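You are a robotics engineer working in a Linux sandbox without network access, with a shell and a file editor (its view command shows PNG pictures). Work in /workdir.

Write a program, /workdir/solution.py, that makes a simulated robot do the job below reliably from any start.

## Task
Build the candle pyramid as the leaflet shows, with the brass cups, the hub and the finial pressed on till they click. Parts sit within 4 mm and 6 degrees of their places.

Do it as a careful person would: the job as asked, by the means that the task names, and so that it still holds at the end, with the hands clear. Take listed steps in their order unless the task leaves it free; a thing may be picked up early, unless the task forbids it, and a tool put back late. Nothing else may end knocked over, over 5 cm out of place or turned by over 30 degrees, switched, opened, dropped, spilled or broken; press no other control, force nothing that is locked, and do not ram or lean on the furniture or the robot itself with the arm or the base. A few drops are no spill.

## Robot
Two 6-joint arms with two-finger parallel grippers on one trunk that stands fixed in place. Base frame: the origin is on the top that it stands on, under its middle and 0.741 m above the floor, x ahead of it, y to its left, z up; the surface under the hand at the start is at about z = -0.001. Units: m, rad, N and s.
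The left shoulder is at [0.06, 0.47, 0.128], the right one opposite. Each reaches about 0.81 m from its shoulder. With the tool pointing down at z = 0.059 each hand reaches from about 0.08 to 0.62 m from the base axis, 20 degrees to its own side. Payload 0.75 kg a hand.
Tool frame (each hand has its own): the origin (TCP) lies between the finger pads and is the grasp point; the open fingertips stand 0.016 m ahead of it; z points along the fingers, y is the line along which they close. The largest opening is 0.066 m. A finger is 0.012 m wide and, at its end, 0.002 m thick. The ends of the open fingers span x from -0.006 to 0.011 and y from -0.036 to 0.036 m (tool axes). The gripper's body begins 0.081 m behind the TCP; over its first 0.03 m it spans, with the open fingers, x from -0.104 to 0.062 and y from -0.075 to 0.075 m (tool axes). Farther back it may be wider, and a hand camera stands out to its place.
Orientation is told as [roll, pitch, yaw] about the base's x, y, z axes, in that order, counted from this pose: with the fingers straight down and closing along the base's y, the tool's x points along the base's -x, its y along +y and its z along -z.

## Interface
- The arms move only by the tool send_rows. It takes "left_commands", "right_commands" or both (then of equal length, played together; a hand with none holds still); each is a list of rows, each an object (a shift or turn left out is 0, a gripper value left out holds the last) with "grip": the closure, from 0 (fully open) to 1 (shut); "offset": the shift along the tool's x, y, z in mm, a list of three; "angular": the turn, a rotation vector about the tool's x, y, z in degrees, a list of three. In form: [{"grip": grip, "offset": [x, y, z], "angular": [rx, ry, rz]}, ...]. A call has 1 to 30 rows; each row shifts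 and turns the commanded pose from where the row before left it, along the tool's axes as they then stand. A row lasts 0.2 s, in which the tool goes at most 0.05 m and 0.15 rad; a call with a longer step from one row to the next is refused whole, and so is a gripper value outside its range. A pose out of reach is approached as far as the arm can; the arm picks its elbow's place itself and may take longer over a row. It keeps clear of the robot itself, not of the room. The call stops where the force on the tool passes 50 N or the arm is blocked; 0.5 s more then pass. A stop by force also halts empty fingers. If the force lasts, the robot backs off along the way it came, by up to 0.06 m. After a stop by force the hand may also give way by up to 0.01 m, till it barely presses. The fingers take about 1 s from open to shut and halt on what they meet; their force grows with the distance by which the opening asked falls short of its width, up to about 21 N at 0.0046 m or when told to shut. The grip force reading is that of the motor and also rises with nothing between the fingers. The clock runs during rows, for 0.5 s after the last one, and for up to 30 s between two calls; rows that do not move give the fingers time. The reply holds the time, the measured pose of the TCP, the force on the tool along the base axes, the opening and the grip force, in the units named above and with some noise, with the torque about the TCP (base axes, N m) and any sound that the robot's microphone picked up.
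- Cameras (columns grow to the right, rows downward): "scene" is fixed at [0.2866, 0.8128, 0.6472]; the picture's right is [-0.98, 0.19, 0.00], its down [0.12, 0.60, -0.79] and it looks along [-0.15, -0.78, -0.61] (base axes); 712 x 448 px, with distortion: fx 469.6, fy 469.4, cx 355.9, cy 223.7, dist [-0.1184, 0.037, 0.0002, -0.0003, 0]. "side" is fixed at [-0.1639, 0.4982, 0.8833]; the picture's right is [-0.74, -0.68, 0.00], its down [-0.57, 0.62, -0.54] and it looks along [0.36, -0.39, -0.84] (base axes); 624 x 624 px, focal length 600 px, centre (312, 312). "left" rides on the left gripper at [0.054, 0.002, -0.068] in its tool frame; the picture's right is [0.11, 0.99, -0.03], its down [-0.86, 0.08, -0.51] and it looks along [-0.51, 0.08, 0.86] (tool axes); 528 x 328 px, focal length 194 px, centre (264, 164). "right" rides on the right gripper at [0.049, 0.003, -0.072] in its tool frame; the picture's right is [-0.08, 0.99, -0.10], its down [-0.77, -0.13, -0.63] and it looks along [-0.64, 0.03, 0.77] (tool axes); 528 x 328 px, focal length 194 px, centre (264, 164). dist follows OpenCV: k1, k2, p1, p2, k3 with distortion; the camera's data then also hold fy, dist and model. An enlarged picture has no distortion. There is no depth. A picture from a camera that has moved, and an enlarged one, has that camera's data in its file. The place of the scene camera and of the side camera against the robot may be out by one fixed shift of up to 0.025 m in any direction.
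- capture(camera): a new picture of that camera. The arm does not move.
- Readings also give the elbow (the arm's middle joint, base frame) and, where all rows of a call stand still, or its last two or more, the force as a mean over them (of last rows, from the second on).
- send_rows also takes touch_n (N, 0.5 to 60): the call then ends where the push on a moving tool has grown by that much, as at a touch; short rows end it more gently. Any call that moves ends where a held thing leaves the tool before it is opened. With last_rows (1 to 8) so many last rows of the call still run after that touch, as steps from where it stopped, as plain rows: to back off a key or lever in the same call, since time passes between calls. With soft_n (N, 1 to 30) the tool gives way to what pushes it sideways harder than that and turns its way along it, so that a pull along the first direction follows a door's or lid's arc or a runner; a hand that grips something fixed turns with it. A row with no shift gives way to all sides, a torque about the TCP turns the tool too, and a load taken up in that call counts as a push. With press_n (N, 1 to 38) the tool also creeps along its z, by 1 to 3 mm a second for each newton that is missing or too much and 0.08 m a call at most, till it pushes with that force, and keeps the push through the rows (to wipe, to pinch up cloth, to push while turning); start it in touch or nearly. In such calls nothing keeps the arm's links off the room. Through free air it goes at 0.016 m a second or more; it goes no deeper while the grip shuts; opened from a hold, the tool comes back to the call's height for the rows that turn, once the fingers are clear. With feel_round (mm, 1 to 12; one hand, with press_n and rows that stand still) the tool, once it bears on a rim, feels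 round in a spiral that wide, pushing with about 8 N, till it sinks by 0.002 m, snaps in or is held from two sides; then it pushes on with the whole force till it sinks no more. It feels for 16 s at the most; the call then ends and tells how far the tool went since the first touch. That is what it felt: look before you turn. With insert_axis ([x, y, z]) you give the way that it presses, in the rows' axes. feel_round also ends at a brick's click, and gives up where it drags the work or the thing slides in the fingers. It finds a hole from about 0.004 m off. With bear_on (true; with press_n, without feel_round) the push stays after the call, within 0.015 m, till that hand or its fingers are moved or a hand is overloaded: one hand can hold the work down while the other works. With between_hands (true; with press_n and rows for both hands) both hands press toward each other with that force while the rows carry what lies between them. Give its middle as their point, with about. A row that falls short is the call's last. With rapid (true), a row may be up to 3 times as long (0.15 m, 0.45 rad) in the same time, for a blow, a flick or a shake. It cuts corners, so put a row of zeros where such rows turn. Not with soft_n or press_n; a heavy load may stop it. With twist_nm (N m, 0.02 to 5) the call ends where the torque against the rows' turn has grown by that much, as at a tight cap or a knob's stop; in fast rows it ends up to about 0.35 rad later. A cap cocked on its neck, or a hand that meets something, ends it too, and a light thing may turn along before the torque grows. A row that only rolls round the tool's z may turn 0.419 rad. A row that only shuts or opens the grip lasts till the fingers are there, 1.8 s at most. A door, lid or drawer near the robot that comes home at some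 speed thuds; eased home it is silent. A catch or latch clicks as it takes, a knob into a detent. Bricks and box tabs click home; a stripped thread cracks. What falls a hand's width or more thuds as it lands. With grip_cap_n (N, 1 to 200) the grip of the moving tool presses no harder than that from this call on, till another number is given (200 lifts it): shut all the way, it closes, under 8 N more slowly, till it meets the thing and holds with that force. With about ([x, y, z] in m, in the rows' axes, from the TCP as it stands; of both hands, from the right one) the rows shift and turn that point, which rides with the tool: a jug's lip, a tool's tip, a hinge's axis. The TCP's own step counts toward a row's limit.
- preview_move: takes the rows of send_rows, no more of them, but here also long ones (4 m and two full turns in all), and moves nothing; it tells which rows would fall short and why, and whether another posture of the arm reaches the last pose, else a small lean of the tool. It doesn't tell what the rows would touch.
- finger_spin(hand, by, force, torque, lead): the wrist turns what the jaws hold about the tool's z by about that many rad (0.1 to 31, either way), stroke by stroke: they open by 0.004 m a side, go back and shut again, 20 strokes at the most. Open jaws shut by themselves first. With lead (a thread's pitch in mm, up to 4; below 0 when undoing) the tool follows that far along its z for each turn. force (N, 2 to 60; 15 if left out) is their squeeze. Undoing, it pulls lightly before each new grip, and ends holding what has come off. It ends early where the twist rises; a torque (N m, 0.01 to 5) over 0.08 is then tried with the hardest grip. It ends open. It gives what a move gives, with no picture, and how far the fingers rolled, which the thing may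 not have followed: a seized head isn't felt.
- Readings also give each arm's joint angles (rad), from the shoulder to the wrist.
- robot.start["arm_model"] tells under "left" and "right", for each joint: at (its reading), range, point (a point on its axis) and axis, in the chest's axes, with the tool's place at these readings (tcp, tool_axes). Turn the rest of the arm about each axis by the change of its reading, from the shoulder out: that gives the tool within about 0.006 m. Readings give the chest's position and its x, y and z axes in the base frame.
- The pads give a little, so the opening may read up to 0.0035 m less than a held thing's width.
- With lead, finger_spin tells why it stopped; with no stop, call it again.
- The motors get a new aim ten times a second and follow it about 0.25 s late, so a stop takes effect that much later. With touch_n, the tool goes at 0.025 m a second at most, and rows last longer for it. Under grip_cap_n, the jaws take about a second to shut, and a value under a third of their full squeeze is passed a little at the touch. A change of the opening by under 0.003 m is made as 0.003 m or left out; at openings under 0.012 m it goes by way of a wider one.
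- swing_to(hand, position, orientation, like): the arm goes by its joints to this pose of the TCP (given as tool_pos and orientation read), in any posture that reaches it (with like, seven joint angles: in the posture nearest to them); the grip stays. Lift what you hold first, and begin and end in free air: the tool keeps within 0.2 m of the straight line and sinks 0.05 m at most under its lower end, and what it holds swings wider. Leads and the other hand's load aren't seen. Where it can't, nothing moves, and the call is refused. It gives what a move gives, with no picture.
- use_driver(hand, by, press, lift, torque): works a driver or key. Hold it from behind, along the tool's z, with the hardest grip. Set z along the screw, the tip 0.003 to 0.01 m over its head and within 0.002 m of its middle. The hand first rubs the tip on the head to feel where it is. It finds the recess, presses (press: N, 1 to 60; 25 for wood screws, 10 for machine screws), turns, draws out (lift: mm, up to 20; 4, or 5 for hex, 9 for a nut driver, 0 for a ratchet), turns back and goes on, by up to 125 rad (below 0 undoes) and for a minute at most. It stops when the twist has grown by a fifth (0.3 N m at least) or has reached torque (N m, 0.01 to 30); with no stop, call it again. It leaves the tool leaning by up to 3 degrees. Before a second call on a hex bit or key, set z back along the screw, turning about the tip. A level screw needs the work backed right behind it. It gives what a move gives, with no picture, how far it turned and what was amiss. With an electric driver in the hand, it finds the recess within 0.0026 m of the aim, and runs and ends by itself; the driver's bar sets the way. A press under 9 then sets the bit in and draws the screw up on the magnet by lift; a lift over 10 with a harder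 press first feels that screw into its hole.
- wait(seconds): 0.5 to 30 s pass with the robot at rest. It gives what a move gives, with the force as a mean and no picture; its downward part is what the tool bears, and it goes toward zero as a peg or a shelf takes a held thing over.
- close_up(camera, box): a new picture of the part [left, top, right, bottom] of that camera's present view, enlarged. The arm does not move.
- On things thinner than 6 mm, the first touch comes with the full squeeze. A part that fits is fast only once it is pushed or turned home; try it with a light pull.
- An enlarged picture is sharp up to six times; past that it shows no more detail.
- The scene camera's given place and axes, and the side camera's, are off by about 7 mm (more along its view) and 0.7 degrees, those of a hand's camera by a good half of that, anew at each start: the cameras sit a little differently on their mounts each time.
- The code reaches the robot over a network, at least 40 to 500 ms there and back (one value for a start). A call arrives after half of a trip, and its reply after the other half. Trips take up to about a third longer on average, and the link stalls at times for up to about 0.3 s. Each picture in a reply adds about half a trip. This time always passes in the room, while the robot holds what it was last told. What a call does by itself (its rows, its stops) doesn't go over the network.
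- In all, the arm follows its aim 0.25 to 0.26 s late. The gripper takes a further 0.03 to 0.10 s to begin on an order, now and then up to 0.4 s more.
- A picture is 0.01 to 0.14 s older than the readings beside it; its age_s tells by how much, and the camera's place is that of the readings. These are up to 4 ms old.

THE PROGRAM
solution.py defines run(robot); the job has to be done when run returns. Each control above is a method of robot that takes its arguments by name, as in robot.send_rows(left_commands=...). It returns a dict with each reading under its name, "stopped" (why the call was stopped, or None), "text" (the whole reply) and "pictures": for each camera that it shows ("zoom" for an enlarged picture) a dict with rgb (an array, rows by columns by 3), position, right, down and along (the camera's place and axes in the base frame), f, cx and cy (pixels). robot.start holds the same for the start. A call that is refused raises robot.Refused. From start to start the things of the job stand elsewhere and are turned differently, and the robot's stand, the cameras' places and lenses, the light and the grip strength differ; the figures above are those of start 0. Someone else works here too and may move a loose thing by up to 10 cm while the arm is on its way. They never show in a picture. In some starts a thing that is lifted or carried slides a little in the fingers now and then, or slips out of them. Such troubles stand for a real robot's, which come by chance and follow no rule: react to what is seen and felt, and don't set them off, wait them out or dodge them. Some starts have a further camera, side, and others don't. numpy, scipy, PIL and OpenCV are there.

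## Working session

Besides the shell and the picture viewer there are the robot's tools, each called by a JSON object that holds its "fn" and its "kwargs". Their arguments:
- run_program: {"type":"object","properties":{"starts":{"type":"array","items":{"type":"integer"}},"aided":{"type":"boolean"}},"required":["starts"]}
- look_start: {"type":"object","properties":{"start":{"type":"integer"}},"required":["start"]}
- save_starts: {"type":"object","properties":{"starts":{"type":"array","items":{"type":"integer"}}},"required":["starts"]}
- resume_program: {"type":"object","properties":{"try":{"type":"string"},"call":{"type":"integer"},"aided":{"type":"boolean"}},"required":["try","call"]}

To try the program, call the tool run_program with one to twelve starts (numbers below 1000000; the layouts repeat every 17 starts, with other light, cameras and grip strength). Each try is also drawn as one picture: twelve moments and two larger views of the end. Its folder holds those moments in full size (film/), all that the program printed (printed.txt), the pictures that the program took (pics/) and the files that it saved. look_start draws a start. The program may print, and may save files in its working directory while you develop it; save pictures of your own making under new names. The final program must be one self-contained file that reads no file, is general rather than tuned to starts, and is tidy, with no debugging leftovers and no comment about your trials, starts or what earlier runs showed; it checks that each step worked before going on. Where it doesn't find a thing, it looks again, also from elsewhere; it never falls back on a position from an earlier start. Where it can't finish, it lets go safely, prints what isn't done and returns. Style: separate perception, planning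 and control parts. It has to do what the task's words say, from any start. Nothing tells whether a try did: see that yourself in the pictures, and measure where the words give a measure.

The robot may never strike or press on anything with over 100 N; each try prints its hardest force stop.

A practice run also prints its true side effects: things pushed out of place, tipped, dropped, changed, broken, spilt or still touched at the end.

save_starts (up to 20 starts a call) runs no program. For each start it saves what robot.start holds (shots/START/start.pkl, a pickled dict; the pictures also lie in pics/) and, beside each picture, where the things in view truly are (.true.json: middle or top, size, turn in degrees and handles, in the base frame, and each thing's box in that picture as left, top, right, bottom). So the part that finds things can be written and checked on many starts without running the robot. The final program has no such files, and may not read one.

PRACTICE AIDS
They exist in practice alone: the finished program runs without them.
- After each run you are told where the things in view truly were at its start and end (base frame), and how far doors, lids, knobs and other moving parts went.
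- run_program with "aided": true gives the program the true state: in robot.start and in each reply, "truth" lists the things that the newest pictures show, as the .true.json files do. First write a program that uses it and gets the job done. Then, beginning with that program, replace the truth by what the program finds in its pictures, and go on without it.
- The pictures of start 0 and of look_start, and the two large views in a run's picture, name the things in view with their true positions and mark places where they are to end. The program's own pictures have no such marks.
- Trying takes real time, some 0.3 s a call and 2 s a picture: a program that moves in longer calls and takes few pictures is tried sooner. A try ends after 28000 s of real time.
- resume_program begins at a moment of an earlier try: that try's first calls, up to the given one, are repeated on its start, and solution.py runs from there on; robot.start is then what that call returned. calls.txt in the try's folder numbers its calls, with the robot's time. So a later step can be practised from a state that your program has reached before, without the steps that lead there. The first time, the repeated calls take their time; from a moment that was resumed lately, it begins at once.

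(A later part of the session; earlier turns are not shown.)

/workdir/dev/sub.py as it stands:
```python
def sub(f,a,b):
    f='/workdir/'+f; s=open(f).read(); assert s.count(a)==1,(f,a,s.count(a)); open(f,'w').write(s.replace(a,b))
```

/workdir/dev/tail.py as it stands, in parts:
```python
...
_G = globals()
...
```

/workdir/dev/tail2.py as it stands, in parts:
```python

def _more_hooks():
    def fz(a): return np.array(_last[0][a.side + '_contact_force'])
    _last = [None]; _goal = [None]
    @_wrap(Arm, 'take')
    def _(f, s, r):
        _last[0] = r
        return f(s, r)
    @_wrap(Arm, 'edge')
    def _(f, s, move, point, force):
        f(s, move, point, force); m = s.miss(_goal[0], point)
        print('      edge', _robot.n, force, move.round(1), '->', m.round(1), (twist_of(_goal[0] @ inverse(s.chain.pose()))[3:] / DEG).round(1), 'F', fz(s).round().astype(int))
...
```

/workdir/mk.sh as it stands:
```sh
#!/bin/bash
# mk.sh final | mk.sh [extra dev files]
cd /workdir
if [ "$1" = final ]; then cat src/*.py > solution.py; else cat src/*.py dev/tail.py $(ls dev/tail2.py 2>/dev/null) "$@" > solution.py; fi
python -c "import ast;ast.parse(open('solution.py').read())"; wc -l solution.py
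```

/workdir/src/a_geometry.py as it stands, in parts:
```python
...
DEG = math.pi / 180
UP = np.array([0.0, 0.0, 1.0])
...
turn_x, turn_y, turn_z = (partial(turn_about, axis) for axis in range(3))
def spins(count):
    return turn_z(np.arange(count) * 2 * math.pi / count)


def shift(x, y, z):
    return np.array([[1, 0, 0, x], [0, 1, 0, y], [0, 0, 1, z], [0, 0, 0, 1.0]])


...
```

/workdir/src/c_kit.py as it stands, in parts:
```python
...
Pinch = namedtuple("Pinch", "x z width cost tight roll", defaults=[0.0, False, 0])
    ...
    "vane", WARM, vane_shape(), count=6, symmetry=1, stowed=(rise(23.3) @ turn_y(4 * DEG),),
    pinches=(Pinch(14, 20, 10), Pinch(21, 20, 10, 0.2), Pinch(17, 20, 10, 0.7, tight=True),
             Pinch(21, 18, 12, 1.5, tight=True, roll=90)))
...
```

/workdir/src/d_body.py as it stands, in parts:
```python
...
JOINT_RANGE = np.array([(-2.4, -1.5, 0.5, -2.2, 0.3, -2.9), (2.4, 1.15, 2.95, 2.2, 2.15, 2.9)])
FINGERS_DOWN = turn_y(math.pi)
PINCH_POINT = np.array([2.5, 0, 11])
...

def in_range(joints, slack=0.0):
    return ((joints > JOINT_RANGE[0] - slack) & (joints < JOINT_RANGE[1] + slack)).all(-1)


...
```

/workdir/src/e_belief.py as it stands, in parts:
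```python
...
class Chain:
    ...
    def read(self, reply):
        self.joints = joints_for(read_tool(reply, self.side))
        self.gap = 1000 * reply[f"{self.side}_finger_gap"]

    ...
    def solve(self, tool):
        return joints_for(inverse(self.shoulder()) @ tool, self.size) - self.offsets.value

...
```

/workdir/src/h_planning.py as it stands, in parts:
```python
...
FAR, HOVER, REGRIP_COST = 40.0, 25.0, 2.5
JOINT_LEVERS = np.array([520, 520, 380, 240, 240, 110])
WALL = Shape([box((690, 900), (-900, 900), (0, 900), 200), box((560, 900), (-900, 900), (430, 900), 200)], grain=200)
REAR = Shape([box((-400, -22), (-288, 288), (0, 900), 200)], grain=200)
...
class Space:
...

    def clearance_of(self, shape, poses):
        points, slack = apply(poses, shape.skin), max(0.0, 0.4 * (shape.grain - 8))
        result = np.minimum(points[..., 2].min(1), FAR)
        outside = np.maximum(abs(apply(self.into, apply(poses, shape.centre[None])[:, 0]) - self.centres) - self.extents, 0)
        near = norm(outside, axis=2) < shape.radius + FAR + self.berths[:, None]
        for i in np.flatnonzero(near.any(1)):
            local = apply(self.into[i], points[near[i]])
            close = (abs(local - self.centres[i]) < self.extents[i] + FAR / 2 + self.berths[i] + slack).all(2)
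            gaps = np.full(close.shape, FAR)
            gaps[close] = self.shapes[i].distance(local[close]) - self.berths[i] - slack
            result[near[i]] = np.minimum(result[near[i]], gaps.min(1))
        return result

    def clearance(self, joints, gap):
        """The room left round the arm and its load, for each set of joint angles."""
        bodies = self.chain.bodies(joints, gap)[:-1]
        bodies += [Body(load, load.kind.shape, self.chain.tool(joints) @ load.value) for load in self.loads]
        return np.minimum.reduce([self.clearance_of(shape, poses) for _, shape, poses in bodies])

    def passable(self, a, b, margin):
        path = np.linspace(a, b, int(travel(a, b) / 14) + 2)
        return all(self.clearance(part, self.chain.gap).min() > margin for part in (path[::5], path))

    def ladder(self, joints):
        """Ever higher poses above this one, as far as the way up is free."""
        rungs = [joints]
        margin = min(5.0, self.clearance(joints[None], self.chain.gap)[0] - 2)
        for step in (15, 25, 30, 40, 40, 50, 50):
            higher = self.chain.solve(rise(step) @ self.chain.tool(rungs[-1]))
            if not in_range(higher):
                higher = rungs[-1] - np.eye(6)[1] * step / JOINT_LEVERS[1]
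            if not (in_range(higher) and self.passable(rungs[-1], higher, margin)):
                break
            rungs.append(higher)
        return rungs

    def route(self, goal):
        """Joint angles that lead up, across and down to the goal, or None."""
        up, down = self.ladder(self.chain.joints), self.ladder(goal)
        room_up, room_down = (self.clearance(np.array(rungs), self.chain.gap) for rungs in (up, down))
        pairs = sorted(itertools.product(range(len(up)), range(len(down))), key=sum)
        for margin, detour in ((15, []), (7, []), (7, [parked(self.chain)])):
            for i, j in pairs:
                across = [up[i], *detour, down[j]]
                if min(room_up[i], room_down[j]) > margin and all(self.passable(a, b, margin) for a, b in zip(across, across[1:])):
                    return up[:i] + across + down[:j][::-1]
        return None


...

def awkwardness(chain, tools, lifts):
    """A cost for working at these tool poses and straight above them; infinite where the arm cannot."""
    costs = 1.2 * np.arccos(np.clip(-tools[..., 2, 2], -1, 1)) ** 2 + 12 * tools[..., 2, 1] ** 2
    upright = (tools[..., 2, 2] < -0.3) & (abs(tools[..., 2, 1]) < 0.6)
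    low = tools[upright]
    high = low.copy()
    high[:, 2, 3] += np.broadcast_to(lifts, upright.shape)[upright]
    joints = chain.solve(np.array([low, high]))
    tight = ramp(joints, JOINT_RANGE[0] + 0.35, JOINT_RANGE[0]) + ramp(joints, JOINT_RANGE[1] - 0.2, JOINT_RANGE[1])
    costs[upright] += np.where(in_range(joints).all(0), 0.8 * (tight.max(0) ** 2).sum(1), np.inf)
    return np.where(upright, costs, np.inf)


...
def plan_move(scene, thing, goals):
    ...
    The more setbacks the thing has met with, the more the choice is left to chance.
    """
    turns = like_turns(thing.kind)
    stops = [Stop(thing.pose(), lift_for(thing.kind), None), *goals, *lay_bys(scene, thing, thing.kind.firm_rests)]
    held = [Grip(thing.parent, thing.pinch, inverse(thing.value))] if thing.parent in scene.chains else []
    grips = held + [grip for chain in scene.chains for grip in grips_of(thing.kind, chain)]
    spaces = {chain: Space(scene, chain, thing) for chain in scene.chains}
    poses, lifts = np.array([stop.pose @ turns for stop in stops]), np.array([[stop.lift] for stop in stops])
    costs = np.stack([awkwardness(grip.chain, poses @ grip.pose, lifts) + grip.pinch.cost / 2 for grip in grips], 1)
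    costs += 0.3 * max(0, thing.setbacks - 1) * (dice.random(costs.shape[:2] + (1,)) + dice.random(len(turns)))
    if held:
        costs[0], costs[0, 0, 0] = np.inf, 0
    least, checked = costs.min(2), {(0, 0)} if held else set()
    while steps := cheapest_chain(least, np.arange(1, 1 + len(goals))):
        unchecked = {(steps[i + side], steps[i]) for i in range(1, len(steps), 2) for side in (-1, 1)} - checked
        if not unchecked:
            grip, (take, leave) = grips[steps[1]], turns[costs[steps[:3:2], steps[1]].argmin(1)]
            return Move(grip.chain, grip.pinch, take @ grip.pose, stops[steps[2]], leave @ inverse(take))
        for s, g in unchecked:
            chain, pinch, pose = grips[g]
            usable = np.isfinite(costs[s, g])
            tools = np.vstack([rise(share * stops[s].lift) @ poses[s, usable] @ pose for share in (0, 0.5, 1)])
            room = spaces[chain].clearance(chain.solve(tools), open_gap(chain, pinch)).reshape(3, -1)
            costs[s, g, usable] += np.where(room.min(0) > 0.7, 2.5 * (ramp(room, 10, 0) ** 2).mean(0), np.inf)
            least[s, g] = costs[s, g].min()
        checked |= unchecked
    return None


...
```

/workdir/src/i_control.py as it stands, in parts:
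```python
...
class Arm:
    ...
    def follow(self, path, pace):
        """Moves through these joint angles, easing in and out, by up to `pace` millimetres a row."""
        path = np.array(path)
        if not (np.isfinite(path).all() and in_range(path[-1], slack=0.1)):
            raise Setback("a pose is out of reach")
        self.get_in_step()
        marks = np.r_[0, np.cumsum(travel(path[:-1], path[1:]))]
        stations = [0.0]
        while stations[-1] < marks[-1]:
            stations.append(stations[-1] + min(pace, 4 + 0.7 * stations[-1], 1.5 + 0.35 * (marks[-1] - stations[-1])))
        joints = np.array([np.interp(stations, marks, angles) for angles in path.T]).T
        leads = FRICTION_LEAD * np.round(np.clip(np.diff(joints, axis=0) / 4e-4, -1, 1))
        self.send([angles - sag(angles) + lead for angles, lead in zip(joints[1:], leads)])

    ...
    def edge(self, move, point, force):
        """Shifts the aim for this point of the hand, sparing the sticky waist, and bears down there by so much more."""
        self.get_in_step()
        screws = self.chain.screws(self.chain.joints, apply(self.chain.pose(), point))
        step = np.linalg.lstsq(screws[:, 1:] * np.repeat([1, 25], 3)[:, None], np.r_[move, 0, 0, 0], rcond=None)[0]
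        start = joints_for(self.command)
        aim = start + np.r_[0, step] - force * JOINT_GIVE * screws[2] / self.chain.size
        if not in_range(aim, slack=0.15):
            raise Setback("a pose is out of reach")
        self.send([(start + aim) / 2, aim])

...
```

```bash
cd /workdir && python - <<'E'
import sys;sys.path.insert(0,'dev')
from sub import sub
d='src/d_body.py';h='src/h_planning.py'
sub(d,'FINGERS_DOWN = ','JOINT_RESERVE = np.array([(-0.3, -0.2, -0.2, -0.3, -0.15, -0.14), (0.3, 0.07, 0.15, 0.3, 0.05, 0.14)])\nFINGERS_DOWN = ')
sub(d,'''def in_range(joints, slack=0.0):
    return ((joints > JOINT_RANGE[0] - slack) & (joints < JOINT_RANGE[1] + slack)).all(-1)''','''def in_range(joints, reserve=0.0):
    low, high = JOINT_RANGE + reserve * JOINT_RESERVE
    return ((joints > low) & (joints < high)).all(-1)''')
sub('src/i_control.py','slack=0.1)','reserve=1)');sub('src/i_control.py','slack=0.15)','reserve=1.3)')
sub(h,'JOINT_LEVERS = ','ESCAPES = [UP, *(spin[:3] @ turn_y(slant * DEG)[:, 2] for slant in (40, 85) for spin in spins(8))]\nJOINT_LEVERS = ')
sub(h,'def clearance_of(self, shape, poses):','def clearance_of(self, owner, shape, poses):')
sub(h,'''        for i in np.flatnonzero(near.any(1)):
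''','''        near[self.shapes.index(REAR)] &= owner is self.chain
        for i in np.flatnonzero(near.any(1)):
''')
sub(h,'[self.clearance_of(shape, poses) for _, shape, poses in bodies]','[self.clearance_of(*body) for body in bodies]')
s=open(h).read();a=s.index('    def ladder');b=s.index('    def route')
s=s[:a]+'''    def ladder(self, joints):
        """Poses that lead from this one up into the open; at a slant where that makes more room and nothing touches."""
        rungs, rooms = [joints], [self.clearance(joints[None], self.chain.gap)[0]]
        for step in (15, 25, 30, 40, 40, 50, 50):
            tool = self.chain.tool(rungs[-1])
            ways = self.chain.solve(np.array([shift(*step * way) @ tool for way in (ESCAPES if rooms[-1] > 0 else [UP])]))
            ways = np.vstack([ways[in_range(ways, 0.7)], rungs[-1] - np.eye(6)[1] * 0.6 * step / JOINT_LEVERS[1]])
            room = self.clearance(ways, self.chain.gap)
            order = np.argsort(-np.minimum(room, 18) - 0.5 * self.chain.tool(ways)[:, 2, 3])
            best = next((i for i in order[:4] if self.passable(rungs[-1], ways[i], min(5.0, rooms[-1] - 2))), None)
            if best is None:
                break
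            rungs.append(ways[best])
            rooms.append(room[best])
        return rungs, rooms

'''+s[b:]
s=s.replace('''        up, down = self.ladder(self.chain.joints), self.ladder(goal)
        room_up, room_down = (self.clearance(np.array(rungs), self.chain.gap) for rungs in (up, down))
''','''        (up, room_up), (down, room_down) = self.ladder(self.chain.joints), self.ladder(goal)
''')
open(h,'w').write(s)
sub(h,'def awkwardness(chain, tools, lifts):','def awkwardness(chain, tools, lifts, reserve=0.0):')
sub(h,'(tools[..., 2, 2] < -0.3) & (abs(tools[..., 2, 1]) < 0.6)','(tools[..., 2, 2] < 0.3 * (reserve - 1)) & (abs(tools[..., 2, 1]) < 0.72)')
sub(h,'in_range(joints).all(0)','in_range(joints, reserve).all(0)')
sub(h,'''    costs = np.stack([awkwardness(grip.chain, poses @ grip.pose, lifts) + grip.pinch.cost / 2 for grip in grips], 1)
''','''    leeway = (np.arange(len(grips)) < len(held)) * 0.6
    costs = np.stack([awkwardness(grip.chain, poses @ grip.pose, lifts, reserve) + grip.pinch.cost / 2
                      for grip, reserve in zip(grips, leeway)], 1)
''')
sub(h,'room.min(0) > 0.7,','room.min(0) > 0.7 - 2 * leeway[g],')
sub('src/c_kit.py','Pinch(17, 20, 10, 0.7, tight=True)','Pinch(7, 20, 10, 0.5, tight=True)')
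E
cd dev; export OMP_NUM_THREADS=1 OPENBLAS_NUM_THREADS=1; (python mock.py 0 8 7 3 4 &  python mock.py 1 2 5 6; wait) | uniq -c | cut -c1-250
```

```text
      1 1 calls 997 sim 1888 s cpu 22 turL pilL pilL beaR cupL cupL cupL cupL canL canL canL canL hubR vanR vanR vanR vanR [l68] vanR vanR finR
      1 0 calls 1108 sim 2115 s cpu 28 turL pilL pilL > beaL cupL cupL cupL cupL canL canL canL canL hubR vanR vanR [l-49] vanR > vanL > vanL [l68] [l51] > vanL > finL
      1 2 calls 1058 sim 1903 s cpu 20 turL pilL pilL beaR cupL cupL cupL cupL canL canL canL canL hubR vanR vanR vanR vanR [l68] vanR vanR finR
      1 8 calls 976 sim 1848 s cpu 18 turL pilL pilL beaR cupR cupL cupL > cupL > canR canL canL canL hubR vanR vanR vanR vanR vanR vanR finR
      1 5 calls 1128 sim 2131 s cpu 24 turL pilL pilL beaR cupL cupL cupL cupL canL canL canL canL hubR vanR vanR vanR [l33] vanR > vanL [l59] > vanL finR
      1 7 calls 1127 sim 2106 s cpu 25 turL pilL pilL beaR > cupR cupL cupL cupL canL canL canL canL hubR vanR vanR vanR vanR vanR vanR finR
      1 3 calls 1006 sim 1808 s cpu 20 turL pilL pilL beaR cupL cupL cupL cupL canL canL canL canL hubR vanR vanR vanR vanR vanR vanR finR
      1 6 calls 1230 sim 2372 s cpu 27 turL pilL pilL beaR cupL cupL cupL > cupL canL canL canL canL hubR vanR vanR [l-15] > vanL > vanL [l59] > vanL [l59] > vanL finR
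      1 4 calls 1128 sim 2056 s cpu 20 turL pilL pilL beaL cupL cupL cupL cupL canL canL canL canL hubR vanR vanR vanL [l26] > vanL > vanL > vanL finR
```

```bash
cd /workdir && for r in runs/01[345]_*; do echo $r $(stat -c '%w' $r | cut -c12-19) $(stat -c '%y' $r/printed.txt | cut -c12-19) $(ls -tr $r/pics | head -1 | xargs -I{} stat -c '%y' $r/pics/{} | cut -c12-19) $(tail -1 $r/calls.txt | cut -c1-30); done; df -h /workdir | tail -1; du -sh runs/020_start24 runs
python - <<'E'
import sys;sys.path.insert(0,'dev')
from sub import sub
sub('dev/tail2.py',"def _more_hooks():\n","def _more_hooks():\n    _G['plan_turn'] = lambda *a: None\n")
E
./mk.sh
```

```text
runs/013_start18 05:03:57 05:05:08 00:00:00 28 108.5 s send_rows
runs/013_start19 05:03:10 05:06:37 00:00:00 96 325.7 s send_rows
runs/013_start20 05:03:05 05:06:21 00:00:00 93 299.1 s send_rows
runs/013_start21 05:03:10 05:06:43 00:00:00 100 344.4 s send_rows
runs/013_start22 05:03:59 05:07:59 00:00:00 117 403.5 s send_rows
runs/013_start23 05:03:44 05:07:48 00:00:00 111 417.6 s send_rows
runs/013_start24 05:03:57 05:07:40 00:00:00 107 358.6 s send_rows
runs/013_start25 05:03:07 05:06:42 00:00:00 105 334.6 s send_rows
runs/014_start17 05:39:18 05:43:52 00:00:00 114 395.8 s send_rows
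runs/014_start18 05:39:48 05:44:09 00:00:00 109 382.4 s send_rows
runs/014_start19 05:39:18 05:43:44 00:00:00 111 377.8 s send_rows
runs/014_start20 05:39:44 05:46:20 00:00:00 183 626.5 s send_rows
runs/014_start21 05:39:18 05:44:54 00:00:00 150 542.8 s send_rows
runs/014_start25 05:39:14 05:43:02 00:00:00 106 348.3 s send_rows
runs/015_start22 06:10:43 06:23:33 00:00:00 359 924.0 s close_up
runs/015_start24 06:10:41 06:25:53 00:00:00 570 1174.4 s close_up
/dev/vda        252G  2.2G   79G   3% /
58M	runs/020_start24
534M	runs
2211 solution.py
```

{"fn": "run_program", "kwargs": {"starts": [17,21,23,25,26,27,28,29,30,31,32,33]}}

```text
start 17: the program ran to its end; ended at 2623 s after 1340 calls; force stops 0; side effects: none; picture: runs/021_start17/film.png
truly, at the start (base frame, m): pyramid base middle [0.394, 0.059, 0.03], turned 122.0 degrees; turntable middle [0.38, 0.367, 0.087], turned 88.0 degrees; turned pillar middle [0.408, 0.422, 0.072], turned -36.0 degrees; turned pillar middle [0.417, 0.254, 0.072], turned 3.0 degrees; cross beam middle [0.207, -0.161, 0.005], turned 85.0 degrees; slim red candle middle [0.297, 0.416, 0.04], turned 99.0 degrees; slim red candle middle [0.3, 0.36, 0.04], turned 123.0 degrees; slim red candle middle [0.303, 0.304, 0.04], turned -135.0 degrees; slim red candle middle [0.306, 0.248, 0.04], turned -129.0 degrees; wooden vane middle [0.394, -0.13, 0.035], turned 91.0 degrees; wooden vane middle [0.397, -0.25, 0.035], turned -89.0 degrees; wooden vane middle [0.445, -0.129, 0.035], turned 91.0 degrees; wooden vane middle [0.448, -0.248, 0.035], turned -89.0 degrees; wooden vane middle [0.497, -0.128, 0.035], turned 91.0 degrees; wooden vane middle [0.499, -0.247, 0.035], turned -89.0 degrees; brass candle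 cup middle [0.237, 0.413, 0.021], turned -44.0 degrees
truly, at the end (base frame, m): pyramid base middle [0.391, 0.061, 0.03], turned 121.0 degrees; turntable middle [0.39, 0.061, 0.092], turned 1.0 degrees; turned pillar middle [0.361, 0.111, 0.072], turned 101.0 degrees; turned pillar middle [0.421, 0.012, 0.072], turned 50.0 degrees; cross beam middle [0.391, 0.061, 0.134], turned 121.0 degrees; slim red candle middle [0.465, 0.043, 0.056], turned 87.0 degrees; slim red candle middle [0.316, 0.08, 0.056], turned 65.0 degrees; slim red candle middle [0.409, 0.135, 0.056], turned 168.0 degrees; slim red candle middle [0.372, -0.013, 0.056], turned -111.0 degrees; wooden vane middle [0.44, 0.093, 0.167], turned 32.0 degrees; wooden vane middle [0.339, 0.03, 0.167], turned -148.0 degrees; wooden vane middle [0.391, 0.002, 0.167], turned -88.0 degrees; wooden vane middle [0.388, 0.121, 0.167], turned 92.0 degrees; wooden vane middle [0.442, 0.033, 0.167], turned -28.0 degrees; wooden vane middle [0.337, 0.09, 0.167], turned 152.0 degrees; brass candle cup middle [0.409, 0.136, 0.021], turned -42.0 degrees
calls 1340 cpu 73

start 21: the program ran to its end; ended at 1339 s after 734 calls; force stops 0; side effects: none; picture: runs/021_start21/film.png
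truly, at the start (base frame, m): pyramid base middle [0.371, 0.094, 0.026], turned -70.0 degrees; turntable middle [0.458, 0.352, 0.08], turned 89.0 degrees; turned pillar middle [0.48, 0.413, 0.067], turned -82.0 degrees; turned pillar middle [0.455, 0.254, 0.067], turned 119.0 degrees; cross beam middle [0.174, -0.102, 0.002], turned 103.0 degrees; slim red candle middle [0.375, 0.429, 0.036], turned 71.0 degrees; slim red candle middle [0.367, 0.376, 0.036], turned -155.0 degrees; slim red candle middle [0.358, 0.323, 0.036], turned -148.0 degrees; slim red candle middle [0.35, 0.27, 0.036], turned -100.0 degrees; wooden vane middle [0.351, -0.122, 0.031], turned 89.0 degrees; wooden vane middle [0.35, -0.237, 0.031], turned -91.0 degrees; wooden vane middle [0.4, -0.123, 0.031], turned 89.0 degrees; wooden vane middle [0.398, -0.238, 0.031], turned -91.0 degrees; wooden vane middle [0.449, -0.124, 0.031], turned 89.0 degrees; wooden vane middle [0.447, -0.238, 0.031], turned -91.0 degrees; brass candle cup middle [0.082, 0.343, 0.009], turned -35.0 degrees
truly, at the end (base frame, m): pyramid base middle [0.372, 0.094, 0.026], turned -70.0 degrees; turntable middle [0.371, 0.094, 0.085], turned 109.0 degrees; turned pillar middle [0.353, 0.146, 0.067], turned -122.0 degrees; turned pillar middle [0.39, 0.042, 0.067], turned 6.0 degrees; cross beam middle [0.372, 0.094, 0.125], turned 110.0 degrees; slim red candle middle [0.375, 0.429, 0.036], turned 71.0 degrees; slim red candle middle [0.367, 0.376, 0.036], turned -155.0 degrees; slim red candle middle [0.358, 0.323, 0.036], turned -148.0 degrees; slim red candle middle [0.35, 0.271, 0.036], turned -100.0 degrees; wooden vane middle [0.351, -0.122, 0.031], turned 89.0 degrees; wooden vane middle [0.35, -0.237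, 0.031], turned -91.0 degrees; wooden vane middle [0.4, -0.123, 0.031], turned 89.0 degrees; wooden vane middle [0.398, -0.238, 0.031], turned -91.0 degrees; wooden vane middle [0.449, -0.124, 0.031], turned 89.0 degrees; wooden vane middle [0.447, -0.238, 0.031], turned -91.0 degrees; brass candle cup middle [0.142, -0.004, 0.007], turned -102.0 degrees
Trying again, as the left arm finds no free way.
Trying again, as the left arm finds no free way.
Trying again, as the left arm finds no free way.
Trying again, as the left arm finds no free way.
Trying again, as the left arm finds no free way.
Trying again, as the left arm finds no free way.
Trying again, as the left arm finds no free way.
Trying again, as the left arm finds no free way.
Trying again, as the cup does not go in.
Giving up, as the cup does not go in. Not done: cup, candle, hub, vane, finial.
calls 734 cpu 46

start 23: the program ran to its end; ended at 4260 s after 1889 calls; force stops 0; side effects: py board b was pushed out of place; picture: runs/021_start23/film.png
truly, at the start (base frame, m): pyramid base middle [0.386, 0.055, 0.025], turned -76.0 degrees; turntable middle [0.383, 0.315, 0.084], turned 153.0 degrees; turned pillar middle [0.383, 0.414, 0.069], turned -85.0 degrees; turned pillar middle [0.386, 0.237, 0.069], turned 63.0 degrees; cross beam middle [0.214, -0.206, 0.008], turned 131.0 degrees; slim red candle middle [0.266, 0.412, 0.035], turned 73.0 degrees; slim red candle middle [0.267, 0.353, 0.035], turned 128.0 degrees; slim red candle middle [0.268, 0.294, 0.035], turned 119.0 degrees; slim red candle middle [0.269, 0.235, 0.035], turned -170.0 degrees; wooden vane middle [0.399, -0.129, 0.029], turned 103.0 degrees; wooden vane middle [0.428, -0.251, 0.029], turned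 -77.0 degrees; wooden vane middle [0.452, -0.117, 0.029], turned 103.0 degrees; wooden vane middle [0.48, -0.239, 0.029], turned -77.0 degrees; wooden vane middle [0.504, -0.105, 0.029], turned 103.0 degrees; wooden vane middle [0.532, -0.227, 0.029], turned -77.0 degrees; brass candle cup middle [0.156, 0.25, 0.006], turned 78.0 degrees
truly, at the end (base frame, m): pyramid base middle [0.406, 0.107, 0.025], turned -103.0 degrees; turntable middle [0.405, 0.107, 0.089], turned 165.0 degrees; turned pillar middle [0.392, 0.047, 0.069], turned -107.0 degrees; turned pillar middle [0.419, 0.166, 0.069], turned 121.0 degrees; cross beam middle [0.405, 0.107, 0.133], turned 77.0 degrees; slim red candle middle [0.412, 0.015, 0.018], turned 56.0 degrees; slim red candle middle [0.473, 0.15, 0.052], turned -111.0 degrees; slim red candle middle [0.363, 0.175, 0.052], turned 24.0 degrees; slim red candle middle [0.449, 0.039, 0.052], turned 43.0 degrees; wooden vane middle [0.466, 0.119, 0.169], turned 11.0 degrees; wooden vane middle [0.342, 0.096, 0.168], turned -169.0 degrees; wooden vane middle [0.363, 0.156, 0.167], turned 131.0 degrees; wooden vane middle [0.425, 0.167, 0.168], turned 71.0 degrees; wooden vane middle [0.444, 0.06, 0.169], turned -49.0 degrees; wooden vane middle [0.383, 0.049, 0.169], turned -109.0 degrees; brass candle cup middle [0.449, 0.039, 0.015], turned -69.0 degrees
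Trying again, as the left arm finds no free way.
Trying again, as the left arm finds no free way.
Trying again, as the candle is not under the fingers.
Trying again, as the candle is not under the fingers.
Trying again, as the candle is not under the fingers.
Trying again, as the hub is not where it should be.
Trying again, as the base is not to be seen.
Trying again, as the base is not to be seen.
Trying again, as the base is not to be seen.
Trying again, as the base is not to be seen.
Trying again, as the vane does not go in.
Trying again, as the vane does not go in.
calls 1889 cpu 155

start 25: the program ran to its end; ended at 3640 s after 1845 calls; force stops 0; side effects: py vane1 was dropped, not set down; picture: runs/021_start25/film.png
truly, at the start (base frame, m): pyramid base middle [0.356, -0.033, 0.023], turned -91.0 degrees; turntable middle [0.469, 0.241, 0.08], turned 163.0 degrees; turned pillar middle [0.442, 0.343, 0.066], turned 0.0 degrees; turned pillar middle [0.436, 0.171, 0.066], turned -139.0 degrees; cross beam middle [0.087, -0.199, 0.006], turned -27.0 degrees; slim red candle middle [0.328, 0.347, 0.033], turned -105.0 degrees; slim red candle middle [0.326, 0.29, 0.033], turned 53.0 degrees; slim red candle middle [0.324, 0.232, 0.033], turned -136.0 degrees; slim red candle middle [0.322, 0.175, 0.033], turned 143.0 degrees; wooden vane middle [0.309, -0.22, 0.027], turned 80.0 degrees; wooden vane middle [0.289, -0.341, 0.027], turned -100.0 degrees; wooden vane middle [0.361, -0.229, 0.027], turned 80.0 degrees; wooden vane middle [0.34, -0.349, 0.027], turned -100.0 degrees; wooden vane middle [0.412, -0.237, 0.027], turned 80.0 degrees; wooden vane middle [0.392, -0.358, 0.027], turned -100.0 degrees; brass candle cup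 middle [0.195, 0.312, 0.004], turned 84.0 degrees
truly, at the end (base frame, m): pyramid base middle [0.356, -0.032, 0.023], turned -91.0 degrees; turntable middle [0.355, -0.032, 0.085], turned -125.0 degrees; turned pillar middle [0.355, -0.091, 0.066], turned 0.0 degrees; turned pillar middle [0.357, 0.028, 0.066], turned 11.0 degrees; cross beam middle [0.355, -0.032, 0.128], turned -91.0 degrees; slim red candle middle [0.412, 0.023, 0.049], turned 42.0 degrees; slim red candle middle [0.301, 0.024, 0.049], turned -37.0 degrees; slim red candle middle [0.411, -0.088, 0.049], turned -174.0 degrees; slim red candle middle [0.3, -0.086, 0.049], turned -98.0 degrees; wooden vane middle [0.407, -0.001, 0.163], turned 30.0 degrees; wooden vane middle [0.412, -0.03, 0.019], turned -64.0 degrees; wooden vane middle [0.354, 0.03, 0.162], turned 90.0 degrees; wooden vane middle [0.301, -0.001, 0.161], turned 150.0 degrees; wooden vane middle [0.3, -0.062, 0.162], turned -150.0 degrees; wooden vane middle [0.353, -0.092, 0.163], turned -90.0 degrees; brass candle cup middle [0.302, 0.024, 0.013], turned -47.0 degrees
Trying again, as the left arm finds no free way.
Trying again, as the left arm finds no free way.
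Trying again, as the left arm finds no free way.
Trying again, as the left arm finds no free way.
Trying again, as the left arm finds no free way.
Trying again, as the vane does not sit right.
Trying again, as the vane is not to be seen.
Trying again, as the vane is not to be seen.
Trying again, as the vane is not to be seen.
Trying again, as the vane is not to be seen.
Trying again, as the vane is not to be seen.
Trying again, as the vane is not to be seen.
Trying again, as the vane is not to be seen.
Trying again, as the vane is not to be seen.
Giving up, as the vane is not to be seen. Not done: vane, finial.
calls 1845 cpu 163

start 26: the program ran to its end; ended at 4124 s after 2060 calls; force stops 0; side effects: none; picture: runs/021_start26/film.png
truly, at the start (base frame, m): pyramid base middle [0.329, 0.044, 0.021], turned -103.0 degrees; turntable middle [0.503, 0.29, 0.075], turned -21.0 degrees; turned pillar middle [0.487, 0.36, 0.061], turned 16.0 degrees; turned pillar middle [0.448, 0.204, 0.061], turned -49.0 degrees; cross beam middle [0.132, -0.2, 0.006], turned -8.0 degrees; slim red candle middle [0.383, 0.386, 0.031], turned 115.0 degrees; slim red candle middle [0.37, 0.334, 0.031], turned 55.0 degrees; slim red candle middle [0.357, 0.282, 0.031], turned -108.0 degrees; slim red candle middle [0.344, 0.229, 0.031], turned 79.0 degrees; wooden vane middle [0.346, -0.157, 0.025], turned 78.0 degrees; wooden vane middle [0.323, -0.27, 0.025], turned -102.0 degrees; wooden vane middle [0.394, -0.167, 0.025], turned 78.0 degrees; wooden vane middle [0.371, -0.279, 0.025], turned -102.0 degrees; wooden vane middle [0.442, -0.176, 0.025], turned 78.0 degrees; wooden vane middle [0.419, -0.289, 0.025], turned -102.0 degrees; brass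 candle cup middle [0.259, 0.381, 0.004], turned 1.0 degrees
truly, at the end (base frame, m): pyramid base middle [0.329, 0.043, 0.021], turned -103.0 degrees; turntable middle [0.476, 0.037, 0.05], turned -14.0 degrees; turned pillar middle [0.342, 0.098, 0.061], turned -159.0 degrees; turned pillar middle [0.317, -0.011, 0.061], turned -19.0 degrees; cross beam middle [0.476, 0.032, 0.047], turned 17.0 degrees; slim red candle middle [0.266, 0.005, 0.046], turned 10.0 degrees; slim red candle middle [0.29, 0.106, 0.046], turned -155.0 degrees; slim red candle middle [0.368, -0.019, 0.046], turned 176.0 degrees; slim red candle middle [0.392, 0.082, 0.046], turned 6.0 degrees; wooden vane middle [0.43, 0.119, 0.033], turned 163.0 degrees; wooden vane middle [0.442, 0.086, 0.122], turned -142.0 degrees; wooden vane middle [0.41, 0.098, 0.076], turned -172.0 degrees; wooden vane middle [0.522, 0.116, 0.068], turned 10.0 degrees; wooden vane middle [0.489, 0.131, 0.029], turned 48.0 degrees; wooden vane middle [0.503, 0.096, 0.117], turned -15.0 degrees; brass candle cup middle [0.368, -0.019, 0.012], turned -57.0 degrees
Trying again, as a pillar is not to be seen.
Trying again, as the cup does not go in.
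Trying again, as the finial does not sit right.
Trying again, as the finial is not under the fingers.
Trying again, as the hub is not where it should be.
Trying again, as the hub is not where it should be.
Trying again, as the hub is not where it should be.
Trying again, as the hub is not where it should be.
Trying again, as the hub is not where it should be.
Trying again, as the hub is not where it should be.
Trying again, as the hub is not where it should be.
Giving up, as the hub is not where it should be. Not done: finial.
calls 2060 cpu 203

start 27: the program ran to its end; ended at 2487 s after 1342 calls; force stops 0; side effects: none; picture: runs/021_start27/film.png
truly, at the start (base frame, m): pyramid base middle [0.405, 0.039, 0.029], turned 75.0 degrees; turntable middle [0.457, 0.274, 0.087], turned -159.0 degrees; turned pillar middle [0.487, 0.368, 0.072], turned -123.0 degrees; turned pillar middle [0.461, 0.198, 0.072], turned -178.0 degrees; cross beam middle [0.107, -0.098, 0.016], turned 125.0 degrees; slim red candle middle [0.374, 0.385, 0.04], turned 103.0 degrees; slim red candle middle [0.366, 0.328, 0.04], turned -39.0 degrees; slim red candle middle [0.358, 0.272, 0.04], turned 14.0 degrees; slim red candle middle [0.349, 0.215, 0.04], turned 5.0 degrees; wooden vane middle [0.287, -0.16, 0.034], turned 90.0 degrees; wooden vane middle [0.286, -0.282, 0.034], turned -90.0 degrees; wooden vane middle [0.339, -0.16, 0.034], turned 90.0 degrees; wooden vane middle [0.338, -0.282, 0.034], turned -90.0 degrees; wooden vane middle [0.391, -0.16, 0.034], turned 90.0 degrees; wooden vane middle [0.39, -0.283, 0.034], turned -90.0 degrees; brass candle cup middle [0.126, 0.298, 0.011], turned -148.0 degrees
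truly, at the end (base frame, m): pyramid base middle [0.406, 0.038, 0.029], turned 76.0 degrees; turntable middle [0.405, 0.039, 0.092], turned -138.0 degrees; turned pillar middle [0.391, -0.019, 0.072], turned 72.0 degrees; turned pillar middle [0.42, 0.096, 0.072], turned 63.0 degrees; cross beam middle [0.405, 0.038, 0.135], turned 76.0 degrees; slim red candle middle [0.365, 0.106, 0.056], turned -46.0 degrees; slim red candle middle [0.473, 0.078, 0.055], turned 21.0 degrees; slim red candle middle [0.338, -0.001, 0.055], turned -17.0 degrees; slim red candle middle [0.445, -0.029, 0.055], turned 63.0 degrees; wooden vane middle [0.464, 0.045, 0.17], turned 6.0 degrees; wooden vane middle [0.343, 0.033, 0.168], turned -174.0 degrees; wooden vane middle [0.439, -0.011, 0.169], turned -54.0 degrees; wooden vane middle [0.378, -0.017, 0.168], turned -114.0 degrees; wooden vane middle [0.368, 0.088, 0.168], turned 126.0 degrees; wooden vane middle [0.428, 0.094, 0.169], turned 66.0 degrees; brass candle cup middle [0.473, 0.078, 0.02], turned 18.0 degrees
Trying again, as the vane does not go in.
calls 1342 cpu 72

start 28: the program ran to its end; ended at 2072 s after 1194 calls; force stops 0; side effects: none; picture: runs/021_start28/film.png
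truly, at the start (base frame, m): pyramid base middle [0.317, 0.024, 0.024], turned -84.0 degrees; turntable middle [0.422, 0.256, 0.084], turned 92.0 degrees; turned pillar middle [0.464, 0.364, 0.069], turned -9.0 degrees; turned pillar middle [0.438, 0.189, 0.069], turned 166.0 degrees; cross beam middle [0.133, -0.2, 0.011], turned 143.0 degrees; slim red candle middle [0.348, 0.382, 0.035], turned 8.0 degrees; slim red candle middle [0.34, 0.323, 0.035], turned 6.0 degrees; slim red candle middle [0.331, 0.265, 0.035], turned 126.0 degrees; slim red candle middle [0.322, 0.206, 0.035], turned -96.0 degrees; wooden vane middle [0.322, -0.194, 0.029], turned 88.0 degrees; wooden vane middle [0.319, -0.32, 0.029], turned -92.0 degrees; wooden vane middle [0.376, -0.195, 0.029], turned 88.0 degrees; wooden vane middle [0.373, -0.322, 0.029], turned -92.0 degrees; wooden vane middle [0.43, -0.197, 0.029], turned 88.0 degrees; wooden vane middle [0.427, -0.323, 0.029], turned -92.0 degrees; brass candle cup middle [0.264, 0.349, 0.022], turned 111.0 degrees
truly, at the end (base frame, m): pyramid base middle [0.316, 0.025, 0.024], turned -84.0 degrees; turntable middle [0.316, 0.025, 0.089], turned 84.0 degrees; turned pillar middle [0.323, -0.035, 0.069], turned -62.0 degrees; turned pillar middle [0.31, 0.087, 0.069], turned -83.0 degrees; cross beam middle [0.316, 0.025, 0.134], turned 96.0 degrees; slim red candle middle [0.265, -0.037, 0.052], turned 59.0 degrees; slim red candle middle [0.253, 0.077, 0.052], turned -64.0 degrees; slim red candle middle [0.367, 0.088, 0.052], turned -3.0 degrees; slim red candle middle [0.379, -0.025, 0.052], turned 75.0 degrees; wooden vane middle [0.306, -0.037, 0.169], turned -98.0 degrees; wooden vane middle [0.315, -0.321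, 0.029], turned -92.0 degrees; wooden vane middle [0.324, 0.088, 0.169], turned 82.0 degrees; wooden vane middle [0.369, -0.323, 0.029], turned -92.0 degrees; wooden vane middle [0.256, 0.002, 0.168], turned -158.0 degrees; wooden vane middle [0.1, 0.172, 0.003], turned 86.0 degrees; brass candle cup middle [0.265, -0.037, 0.015], turned -177.0 degrees
Trying again, as a pose is out of reach.
Trying again, as a pose is out of reach.
Trying again, as stopped in row 8 (left hand): the held thing left the tool; the commanded pose is now the measured one.
Trying again, as the candle is not under the fingers.
Trying again, as the candle is not under the fingers.
Trying again, as the candle is not under the fingers.
Trying again, as there is no way to bring the vane to its place.
Trying again, as there is no way to bring the vane to its place.
Trying again, as there is no way to bring the vane to its place.
Trying again, as there is no way to bring the vane to its place.
Trying again, as there is no way to bring the vane to its place.
Trying again, as there is no way to bring the vane to its place.
Trying again, as there is no way to bring the vane to its place.
Trying again, as there is no way to bring the vane to its place.
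Trying again, as there is no way to bring the vane to its place.
Giving up, as there is no way to bring the vane to its place. Not done: vane, finial.
calls 1194 cpu 76

start 29: the program ran to its end; ended at 5 s after 2 calls; force stops 0; side effects: none; picture: runs/021_start29/film.png
truly, at the start (base frame, m): pyramid base middle [0.36, -0.004, 0.023], turned 49.0 degrees; turntable middle [0.403, 0.263, 0.081], turned 36.0 degrees; turned pillar middle [0.464, 0.327, 0.066], turned -12.0 degrees; turned pillar middle [0.427, 0.159, 0.066], turned 140.0 degrees; cross beam middle [0.081, -0.231, -0.003], turned 80.0 degrees; slim red candle middle [0.352, 0.351, 0.033], turned -114.0 degrees; slim red candle middle [0.34, 0.295, 0.033], turned 76.0 degrees; slim red candle middle [0.328, 0.239, 0.033], turned 148.0 degrees; slim red candle middle [0.315, 0.183, 0.033], turned 93.0 degrees; wooden vane middle [0.306, -0.214, 0.028], turned 71.0 degrees; wooden vane middle [0.266, -0.33, 0.028], turned -109.0 degrees; wooden vane middle [0.355, -0.231, 0.028], turned 71.0 degrees; wooden vane middle [0.315, -0.347, 0.028], turned -109.0 degrees; wooden vane middle [0.405, -0.248, 0.028], turned 71.0 degrees; wooden vane middle [0.365, -0.365, 0.028], turned -109.0 degrees; brass candle cup middle [0.124, 0.346, 0.005], turned 179.0 degrees
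truly, at the end (base frame, m): pyramid base middle [0.36, -0.004, 0.023], turned 49.0 degrees; turntable middle [0.403, 0.263, 0.081], turned 36.0 degrees; turned pillar middle [0.464, 0.327, 0.066], turned -12.0 degrees; turned pillar middle [0.427, 0.159, 0.066], turned 140.0 degrees; cross beam middle [0.081, -0.231, -0.003], turned 80.0 degrees; slim red candle middle [0.352, 0.351, 0.033], turned -114.0 degrees; slim red candle middle [0.34, 0.295, 0.033], turned 76.0 degrees; slim red candle middle [0.328, 0.239, 0.033], turned 148.0 degrees; slim red candle middle [0.315, 0.183, 0.033], turned 93.0 degrees; wooden vane middle [0.306, -0.214, 0.028], turned 71.0 degrees; wooden vane middle [0.266, -0.33, 0.028], turned -109.0 degrees; wooden vane middle [0.355, -0.231, 0.028], turned 71.0 degrees; wooden vane middle [0.315, -0.347, 0.028], turned -109.0 degrees; wooden vane middle [0.405, -0.248, 0.028], turned 71.0 degrees; wooden vane middle [0.365, -0.365, 0.028], turned -109.0 degrees; brass candle cup middle [0.124, 0.346, 0.005], turned 179.0 degrees
Trying again, as the left arm finds no free way.
Trying again, as the left arm finds no free way.
Trying again, as the left arm finds no free way.
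Trying again, as the left arm finds no free way.
Trying again, as the left arm finds no free way.
Trying again, as the left arm finds no free way.
Trying again, as the left arm finds no free way.
Trying again, as the left arm finds no free way.
Trying again, as the left arm finds no free way.
Giving up, as the left arm finds no free way. Not done: turntable, pillar, beam, cup, candle, hub, vane, finial.
calls 2 cpu 0

start 30: the program ran to its end; ended at 1921 s after 1098 calls; force stops 0; side effects: none; picture: runs/021_start30/film.png
truly, at the start (base frame, m): pyramid base middle [0.242, 0.026, 0.029], turned -166.0 degrees; turntable middle [0.396, 0.25, 0.085], turned -66.0 degrees; turned pillar middle [0.39, 0.34, 0.071], turned -118.0 degrees; turned pillar middle [0.367, 0.176, 0.071], turned -126.0 degrees; cross beam middle [0.195, -0.125, 0.022], turned -51.0 degrees; slim red candle middle [0.282, 0.355, 0.039], turned 103.0 degrees; slim red candle middle [0.275, 0.301, 0.039], turned -180.0 degrees; slim red candle middle [0.267, 0.246, 0.039], turned 45.0 degrees; slim red candle middle [0.259, 0.192, 0.039], turned -79.0 degrees; wooden vane middle [0.333, -0.182, 0.034], turned 80.0 degrees; wooden vane middle [0.313, -0.298, 0.034], turned -100.0 degrees; wooden vane middle [0.383, -0.19, 0.034], turned 80.0 degrees; wooden vane middle [0.363, -0.306, 0.034], turned -100.0 degrees; wooden vane middle [0.432, -0.199, 0.034], turned 80.0 degrees; wooden vane middle [0.412, -0.315, 0.034], turned -100.0 degrees; brass candle cup middle [0.16, 0.345, 0.012], turned -171.0 degrees
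truly, at the end (base frame, m): pyramid base middle [0.242, 0.026, 0.029], turned -166.0 degrees; turntable middle [0.241, 0.026, 0.09], turned 7.0 degrees; turned pillar middle [0.297, 0.039, 0.071], turned -46.0 degrees; turned pillar middle [0.186, 0.013, 0.071], turned -23.0 degrees; cross beam middle [0.241, 0.026, 0.131], turned 13.0 degrees; slim red candle middle [0.202, -0.038, 0.055], turned -34.0 degrees; slim red candle middle [0.281, 0.09, 0.055], turned 58.0 degrees; slim red candle middle [0.178, 0.066, 0.055], turned 43.0 degrees; slim red candle middle [0.306, -0.013, 0.055], turned -96.0 degrees; wooden vane middle [0.333, -0.182, 0.034], turned 80.0 degrees; wooden vane middle [0.313, -0.298, 0.034], turned -100.0 degrees; wooden vane middle [0.383, -0.19, 0.034], turned 80.0 degrees; wooden vane middle [0.363, -0.306, 0.034], turned -100.0 degrees; wooden vane middle [0.432, -0.199, 0.034], turned 80.0 degrees; wooden vane middle [0.412, -0.315, 0.034], turned -100.0 degrees; brass candle cup middle [0.281, 0.09, 0.02], turned -55.0 degrees
Trying again, as the left arm finds no free way.
Trying again, as the left arm finds no free way.
Trying again, as the left arm finds no free way.
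Trying again, as the left arm finds no free way.
Trying again, as the cup does not go in.
Trying again, as the cup does not go in.
Trying again, as there is no way to bring the hub to its place.
Trying again, as there is no way to bring the hub to its place.
Trying again, as there is no way to bring the hub to its place.
Trying again, as there is no way to bring the hub to its place.
Trying again, as there is no way to bring the hub to its place.
Trying again, as there is no way to bring the hub to its place.
Trying again, as there is no way to bring the hub to its place.
Trying again, as there is no way to bring the hub to its place.
Trying again, as there is no way to bring the hub to its place.
Giving up, as there is no way to bring the hub to its place. Not done: hub, vane, finial.
calls 1098 cpu 74

start 31: the program ran to its end; ended at 996 s after 490 calls; force stops 0; side effects: none; picture: runs/021_start31/film.png
truly, at the start (base frame, m): pyramid base middle [0.245, 0.039, 0.021], turned -98.0 degrees; turntable middle [0.391, 0.25, 0.077], turned -58.0 degrees; turned pillar middle [0.397, 0.359, 0.063], turned -143.0 degrees; turned pillar middle [0.374, 0.193, 0.063], turned 99.0 degrees; cross beam middle [0.109, -0.181, 0.013], turned -88.0 degrees; slim red candle middle [0.287, 0.374, 0.031], turned -143.0 degrees; slim red candle middle [0.279, 0.319, 0.031], turned 115.0 degrees; slim red candle middle [0.272, 0.263, 0.031], turned -175.0 degrees; slim red candle middle [0.264, 0.208, 0.031], turned 66.0 degrees; wooden vane middle [0.23, -0.138, 0.025], turned 97.0 degrees; wooden vane middle [0.244, -0.257, 0.025], turned -83.0 degrees; wooden vane middle [0.281, -0.132, 0.025], turned 97.0 degrees; wooden vane middle [0.294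, -0.251, 0.025], turned -83.0 degrees; wooden vane middle [0.331, -0.127, 0.025], turned 97.0 degrees; wooden vane middle [0.345, -0.245, 0.025], turned -83.0 degrees; brass candle cup middle [0.039, 0.314, 0.003], turned -137.0 degrees
truly, at the end (base frame, m): pyramid base middle [0.245, 0.039, 0.021], turned -98.0 degrees; turntable middle [0.245, 0.04, 0.082], turned 98.0 degrees; turned pillar middle [0.253, 0.096, 0.063], turned -48.0 degrees; turned pillar middle [0.237, -0.018, 0.063], turned 45.0 degrees; cross beam middle [0.246, 0.039, 0.124], turned -98.0 degrees; slim red candle middle [0.287, 0.374, 0.031], turned -143.0 degrees; slim red candle middle [0.279, 0.319, 0.031], turned 115.0 degrees; slim red candle middle [0.272, 0.263, 0.031], turned -175.0 degrees; slim red candle middle [0.264, 0.208, 0.031], turned 66.0 degrees; wooden vane middle [0.23, -0.138, 0.025], turned 97.0 degrees; wooden vane middle [0.244, -0.257, 0.025], turned -83.0 degrees; wooden vane middle [0.281, -0.132, 0.025], turned 97.0 degrees; wooden vane middle [0.294, -0.251, 0.025], turned -83.0 degrees; wooden vane middle [0.331, -0.127, 0.025], turned 97.0 degrees; wooden vane middle [0.345, -0.245, 0.025], turned -83.0 degrees; brass candle cup middle [0.039, 0.314, 0.003], turned -137.0 degrees
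Trying again, as the left arm finds no free way.
Trying again, as the left arm finds no free way.
Trying again, as the left arm finds no free way.
Trying again, as the left arm finds no free way.
Trying again, as the left arm finds no free way.
Trying again, as the left arm finds no free way.
Trying again, as the left arm finds no free way.
Trying again, as the left arm finds no free way.
Trying again, as the left arm finds no free way.
Giving up, as the left arm finds no free way. Not done: cup, candle, hub, vane, finial.
calls 490 cpu 52

start 32: the program ran to its end; ended at 3115 s after 1715 calls; force stops 0; side effects: none; picture: runs/021_start32/film.png
truly, at the start (base frame, m): pyramid base middle [0.37, 0.037, 0.029], turned -109.0 degrees; turntable middle [0.478, 0.301, 0.085], turned -125.0 degrees; turned pillar middle [0.464, 0.376, 0.07], turned -90.0 degrees; turned pillar middle [0.48, 0.212, 0.07], turned 34.0 degrees; cross beam middle [0.124, -0.286, 0.005], turned -72.0 degrees; slim red candle middle [0.356, 0.365, 0.039], turned 79.0 degrees; slim red candle middle [0.361, 0.311, 0.039], turned -108.0 degrees; slim red candle middle [0.367, 0.256, 0.039], turned -124.0 degrees; slim red candle middle [0.372, 0.201, 0.039], turned -103.0 degrees; wooden vane middle [0.368, -0.197, 0.034], turned 83.0 degrees; wooden vane middle [0.354, -0.313, 0.034], turned -97.0 degrees; wooden vane middle [0.418, -0.203, 0.034], turned 83.0 degrees; wooden vane middle [0.404, -0.319, 0.034], turned -97.0 degrees; wooden vane middle [0.468, -0.208, 0.034], turned 83.0 degrees; wooden vane middle [0.454, -0.325, 0.034], turned -97.0 degrees; brass candle cup middle [0.116, 0.204, 0.012], turned -85.0 degrees
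truly, at the end (base frame, m): pyramid base middle [0.367, 0.039, 0.029], turned -109.0 degrees; turntable middle [0.366, 0.039, 0.089], turned -20.0 degrees; turned pillar middle [0.386, 0.093, 0.07], turned -108.0 degrees; turned pillar middle [0.348, -0.014, 0.07], turned 90.0 degrees; cross beam middle [0.367, 0.039, 0.13], turned -109.0 degrees; slim red candle middle [0.335, 0.107, 0.054], turned 150.0 degrees; slim red candle middle [0.3, 0.007, 0.054], turned -6.0 degrees; slim red candle middle [0.4, -0.028, 0.054], turned 37.0 degrees; slim red candle middle [0.435, 0.072, 0.054], turned -152.0 degrees; wooden vane middle [0.365, -0.021, 0.162], turned -91.0 degrees; wooden vane middle [0.315, 0.009, 0.162], turned -151.0 degrees; wooden vane middle [0.316, 0.068, 0.163], turned 149.0 degrees; wooden vane middle [0.416, 0.008, 0.163], turned -31.0 degrees; wooden vane middle [0.417, 0.066, 0.164], turned 29.0 degrees; wooden vane middle [0.367, 0.096, 0.164], turned 89.0 degrees; brass candle cup middle [0.435, 0.072, 0.02], turned 78.0 degrees
Trying again, as the fingers missed the cup.
Trying again, as the cup does not go in.
Trying again, as the finial is not under the fingers.
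Trying again, as the finial is not under the fingers.
Trying again, as the finial is not under the fingers.
Trying again, as the finial is not under the fingers.
Trying again, as the finial is not under the fingers.
calls 1715 cpu 80

start 33: the program ran to its end; ended at 1996 s after 976 calls; force stops 0; side effects: py board b was pushed out of place; py board a was pushed out of place; py vane2 was dropped, not set down; picture: runs/021_start33/film.png
truly, at the start (base frame, m): pyramid base middle [0.228, 0.04, 0.029], turned 104.0 degrees; turntable middle [0.39, 0.291, 0.091], turned -41.0 degrees; turned pillar middle [0.393, 0.394, 0.076], turned -20.0 degrees; turned pillar middle [0.4, 0.21, 0.076], turned -95.0 degrees; cross beam middle [0.144, -0.149, 0.013], turned -39.0 degrees; slim red candle middle [0.272, 0.389, 0.041], turned -90.0 degrees; slim red candle middle [0.274, 0.328, 0.041], turned -154.0 degrees; slim red candle middle [0.276, 0.266, 0.041], turned -58.0 degrees; slim red candle middle [0.279, 0.205, 0.041], turned 26.0 degrees; wooden vane middle [0.361, -0.144, 0.034], turned 92.0 degrees; wooden vane middle [0.366, -0.275, 0.034], turned -88.0 degrees; wooden vane middle [0.417, -0.142, 0.034], turned 92.0 degrees; wooden vane middle [0.422, -0.273, 0.034], turned -88.0 degrees; wooden vane middle [0.473, -0.14, 0.034], turned 92.0 degrees; wooden vane middle [0.478, -0.271, 0.034], turned -88.0 degrees; brass candle cup middle [0.076, 0.301, 0.01], turned 11.0 degrees
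truly, at the end (base frame, m): pyramid base middle [0.19, 0.265, 0.029], turned 65.0 degrees; turntable middle [0.19, 0.265, 0.097], turned 9.0 degrees; turned pillar middle [0.163, 0.208, 0.076], turned -9.0 degrees; turned pillar middle [0.218, 0.323, 0.076], turned 143.0 degrees; cross beam middle [0.19, 0.265, 0.143], turned -116.0 degrees; slim red candle middle [0.162, 0.344, 0.058], turned -161.0 degrees; slim red candle middle [0.292, 0.191, 0.011], turned 12.0 degrees; slim red candle middle [0.27, 0.294, 0.058], turned 171.0 degrees; slim red candle middle [0.112, 0.237, 0.058], turned -75.0 degrees; wooden vane middle [0.386, 0.031, 0.034], turned 20.0 degrees; wooden vane middle [0.138, 0.305, 0.179], turned 140.0 degrees; wooden vane middle [0.406, -0.021, 0.035], turned 20.0 degrees; wooden vane middle [0.127, 0.241, 0.178], turned -160.0 degrees; wooden vane middle [0.434, -0.081, 0.026], turned 57.0 degrees; wooden vane middle [0.177, 0.199, 0.178], turned -100.0 degrees; brass candle cup middle [0.269, 0.293, 0.02], turned 16.0 degrees
Trying again, as the right arm finds no free way.
Trying again, as the right arm finds no free way.
Trying again, as stopped in row 13 (right hand): the held thing left the tool; the commanded pose is now the measured one.
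Trying again, as there is no way to bring the vane to its place.
Trying again, as there is no way to bring the vane to its place.
Trying again, as there is no way to bring the vane to its place.
Trying again, as there is no way to bring the vane to its place.
Trying again, as there is no way to bring the vane to its place.
Trying again, as there is no way to bring the vane to its place.
Giving up, as there is no way to bring the vane to its place. Not done: vane, finial.
calls 976 cpu 64
```

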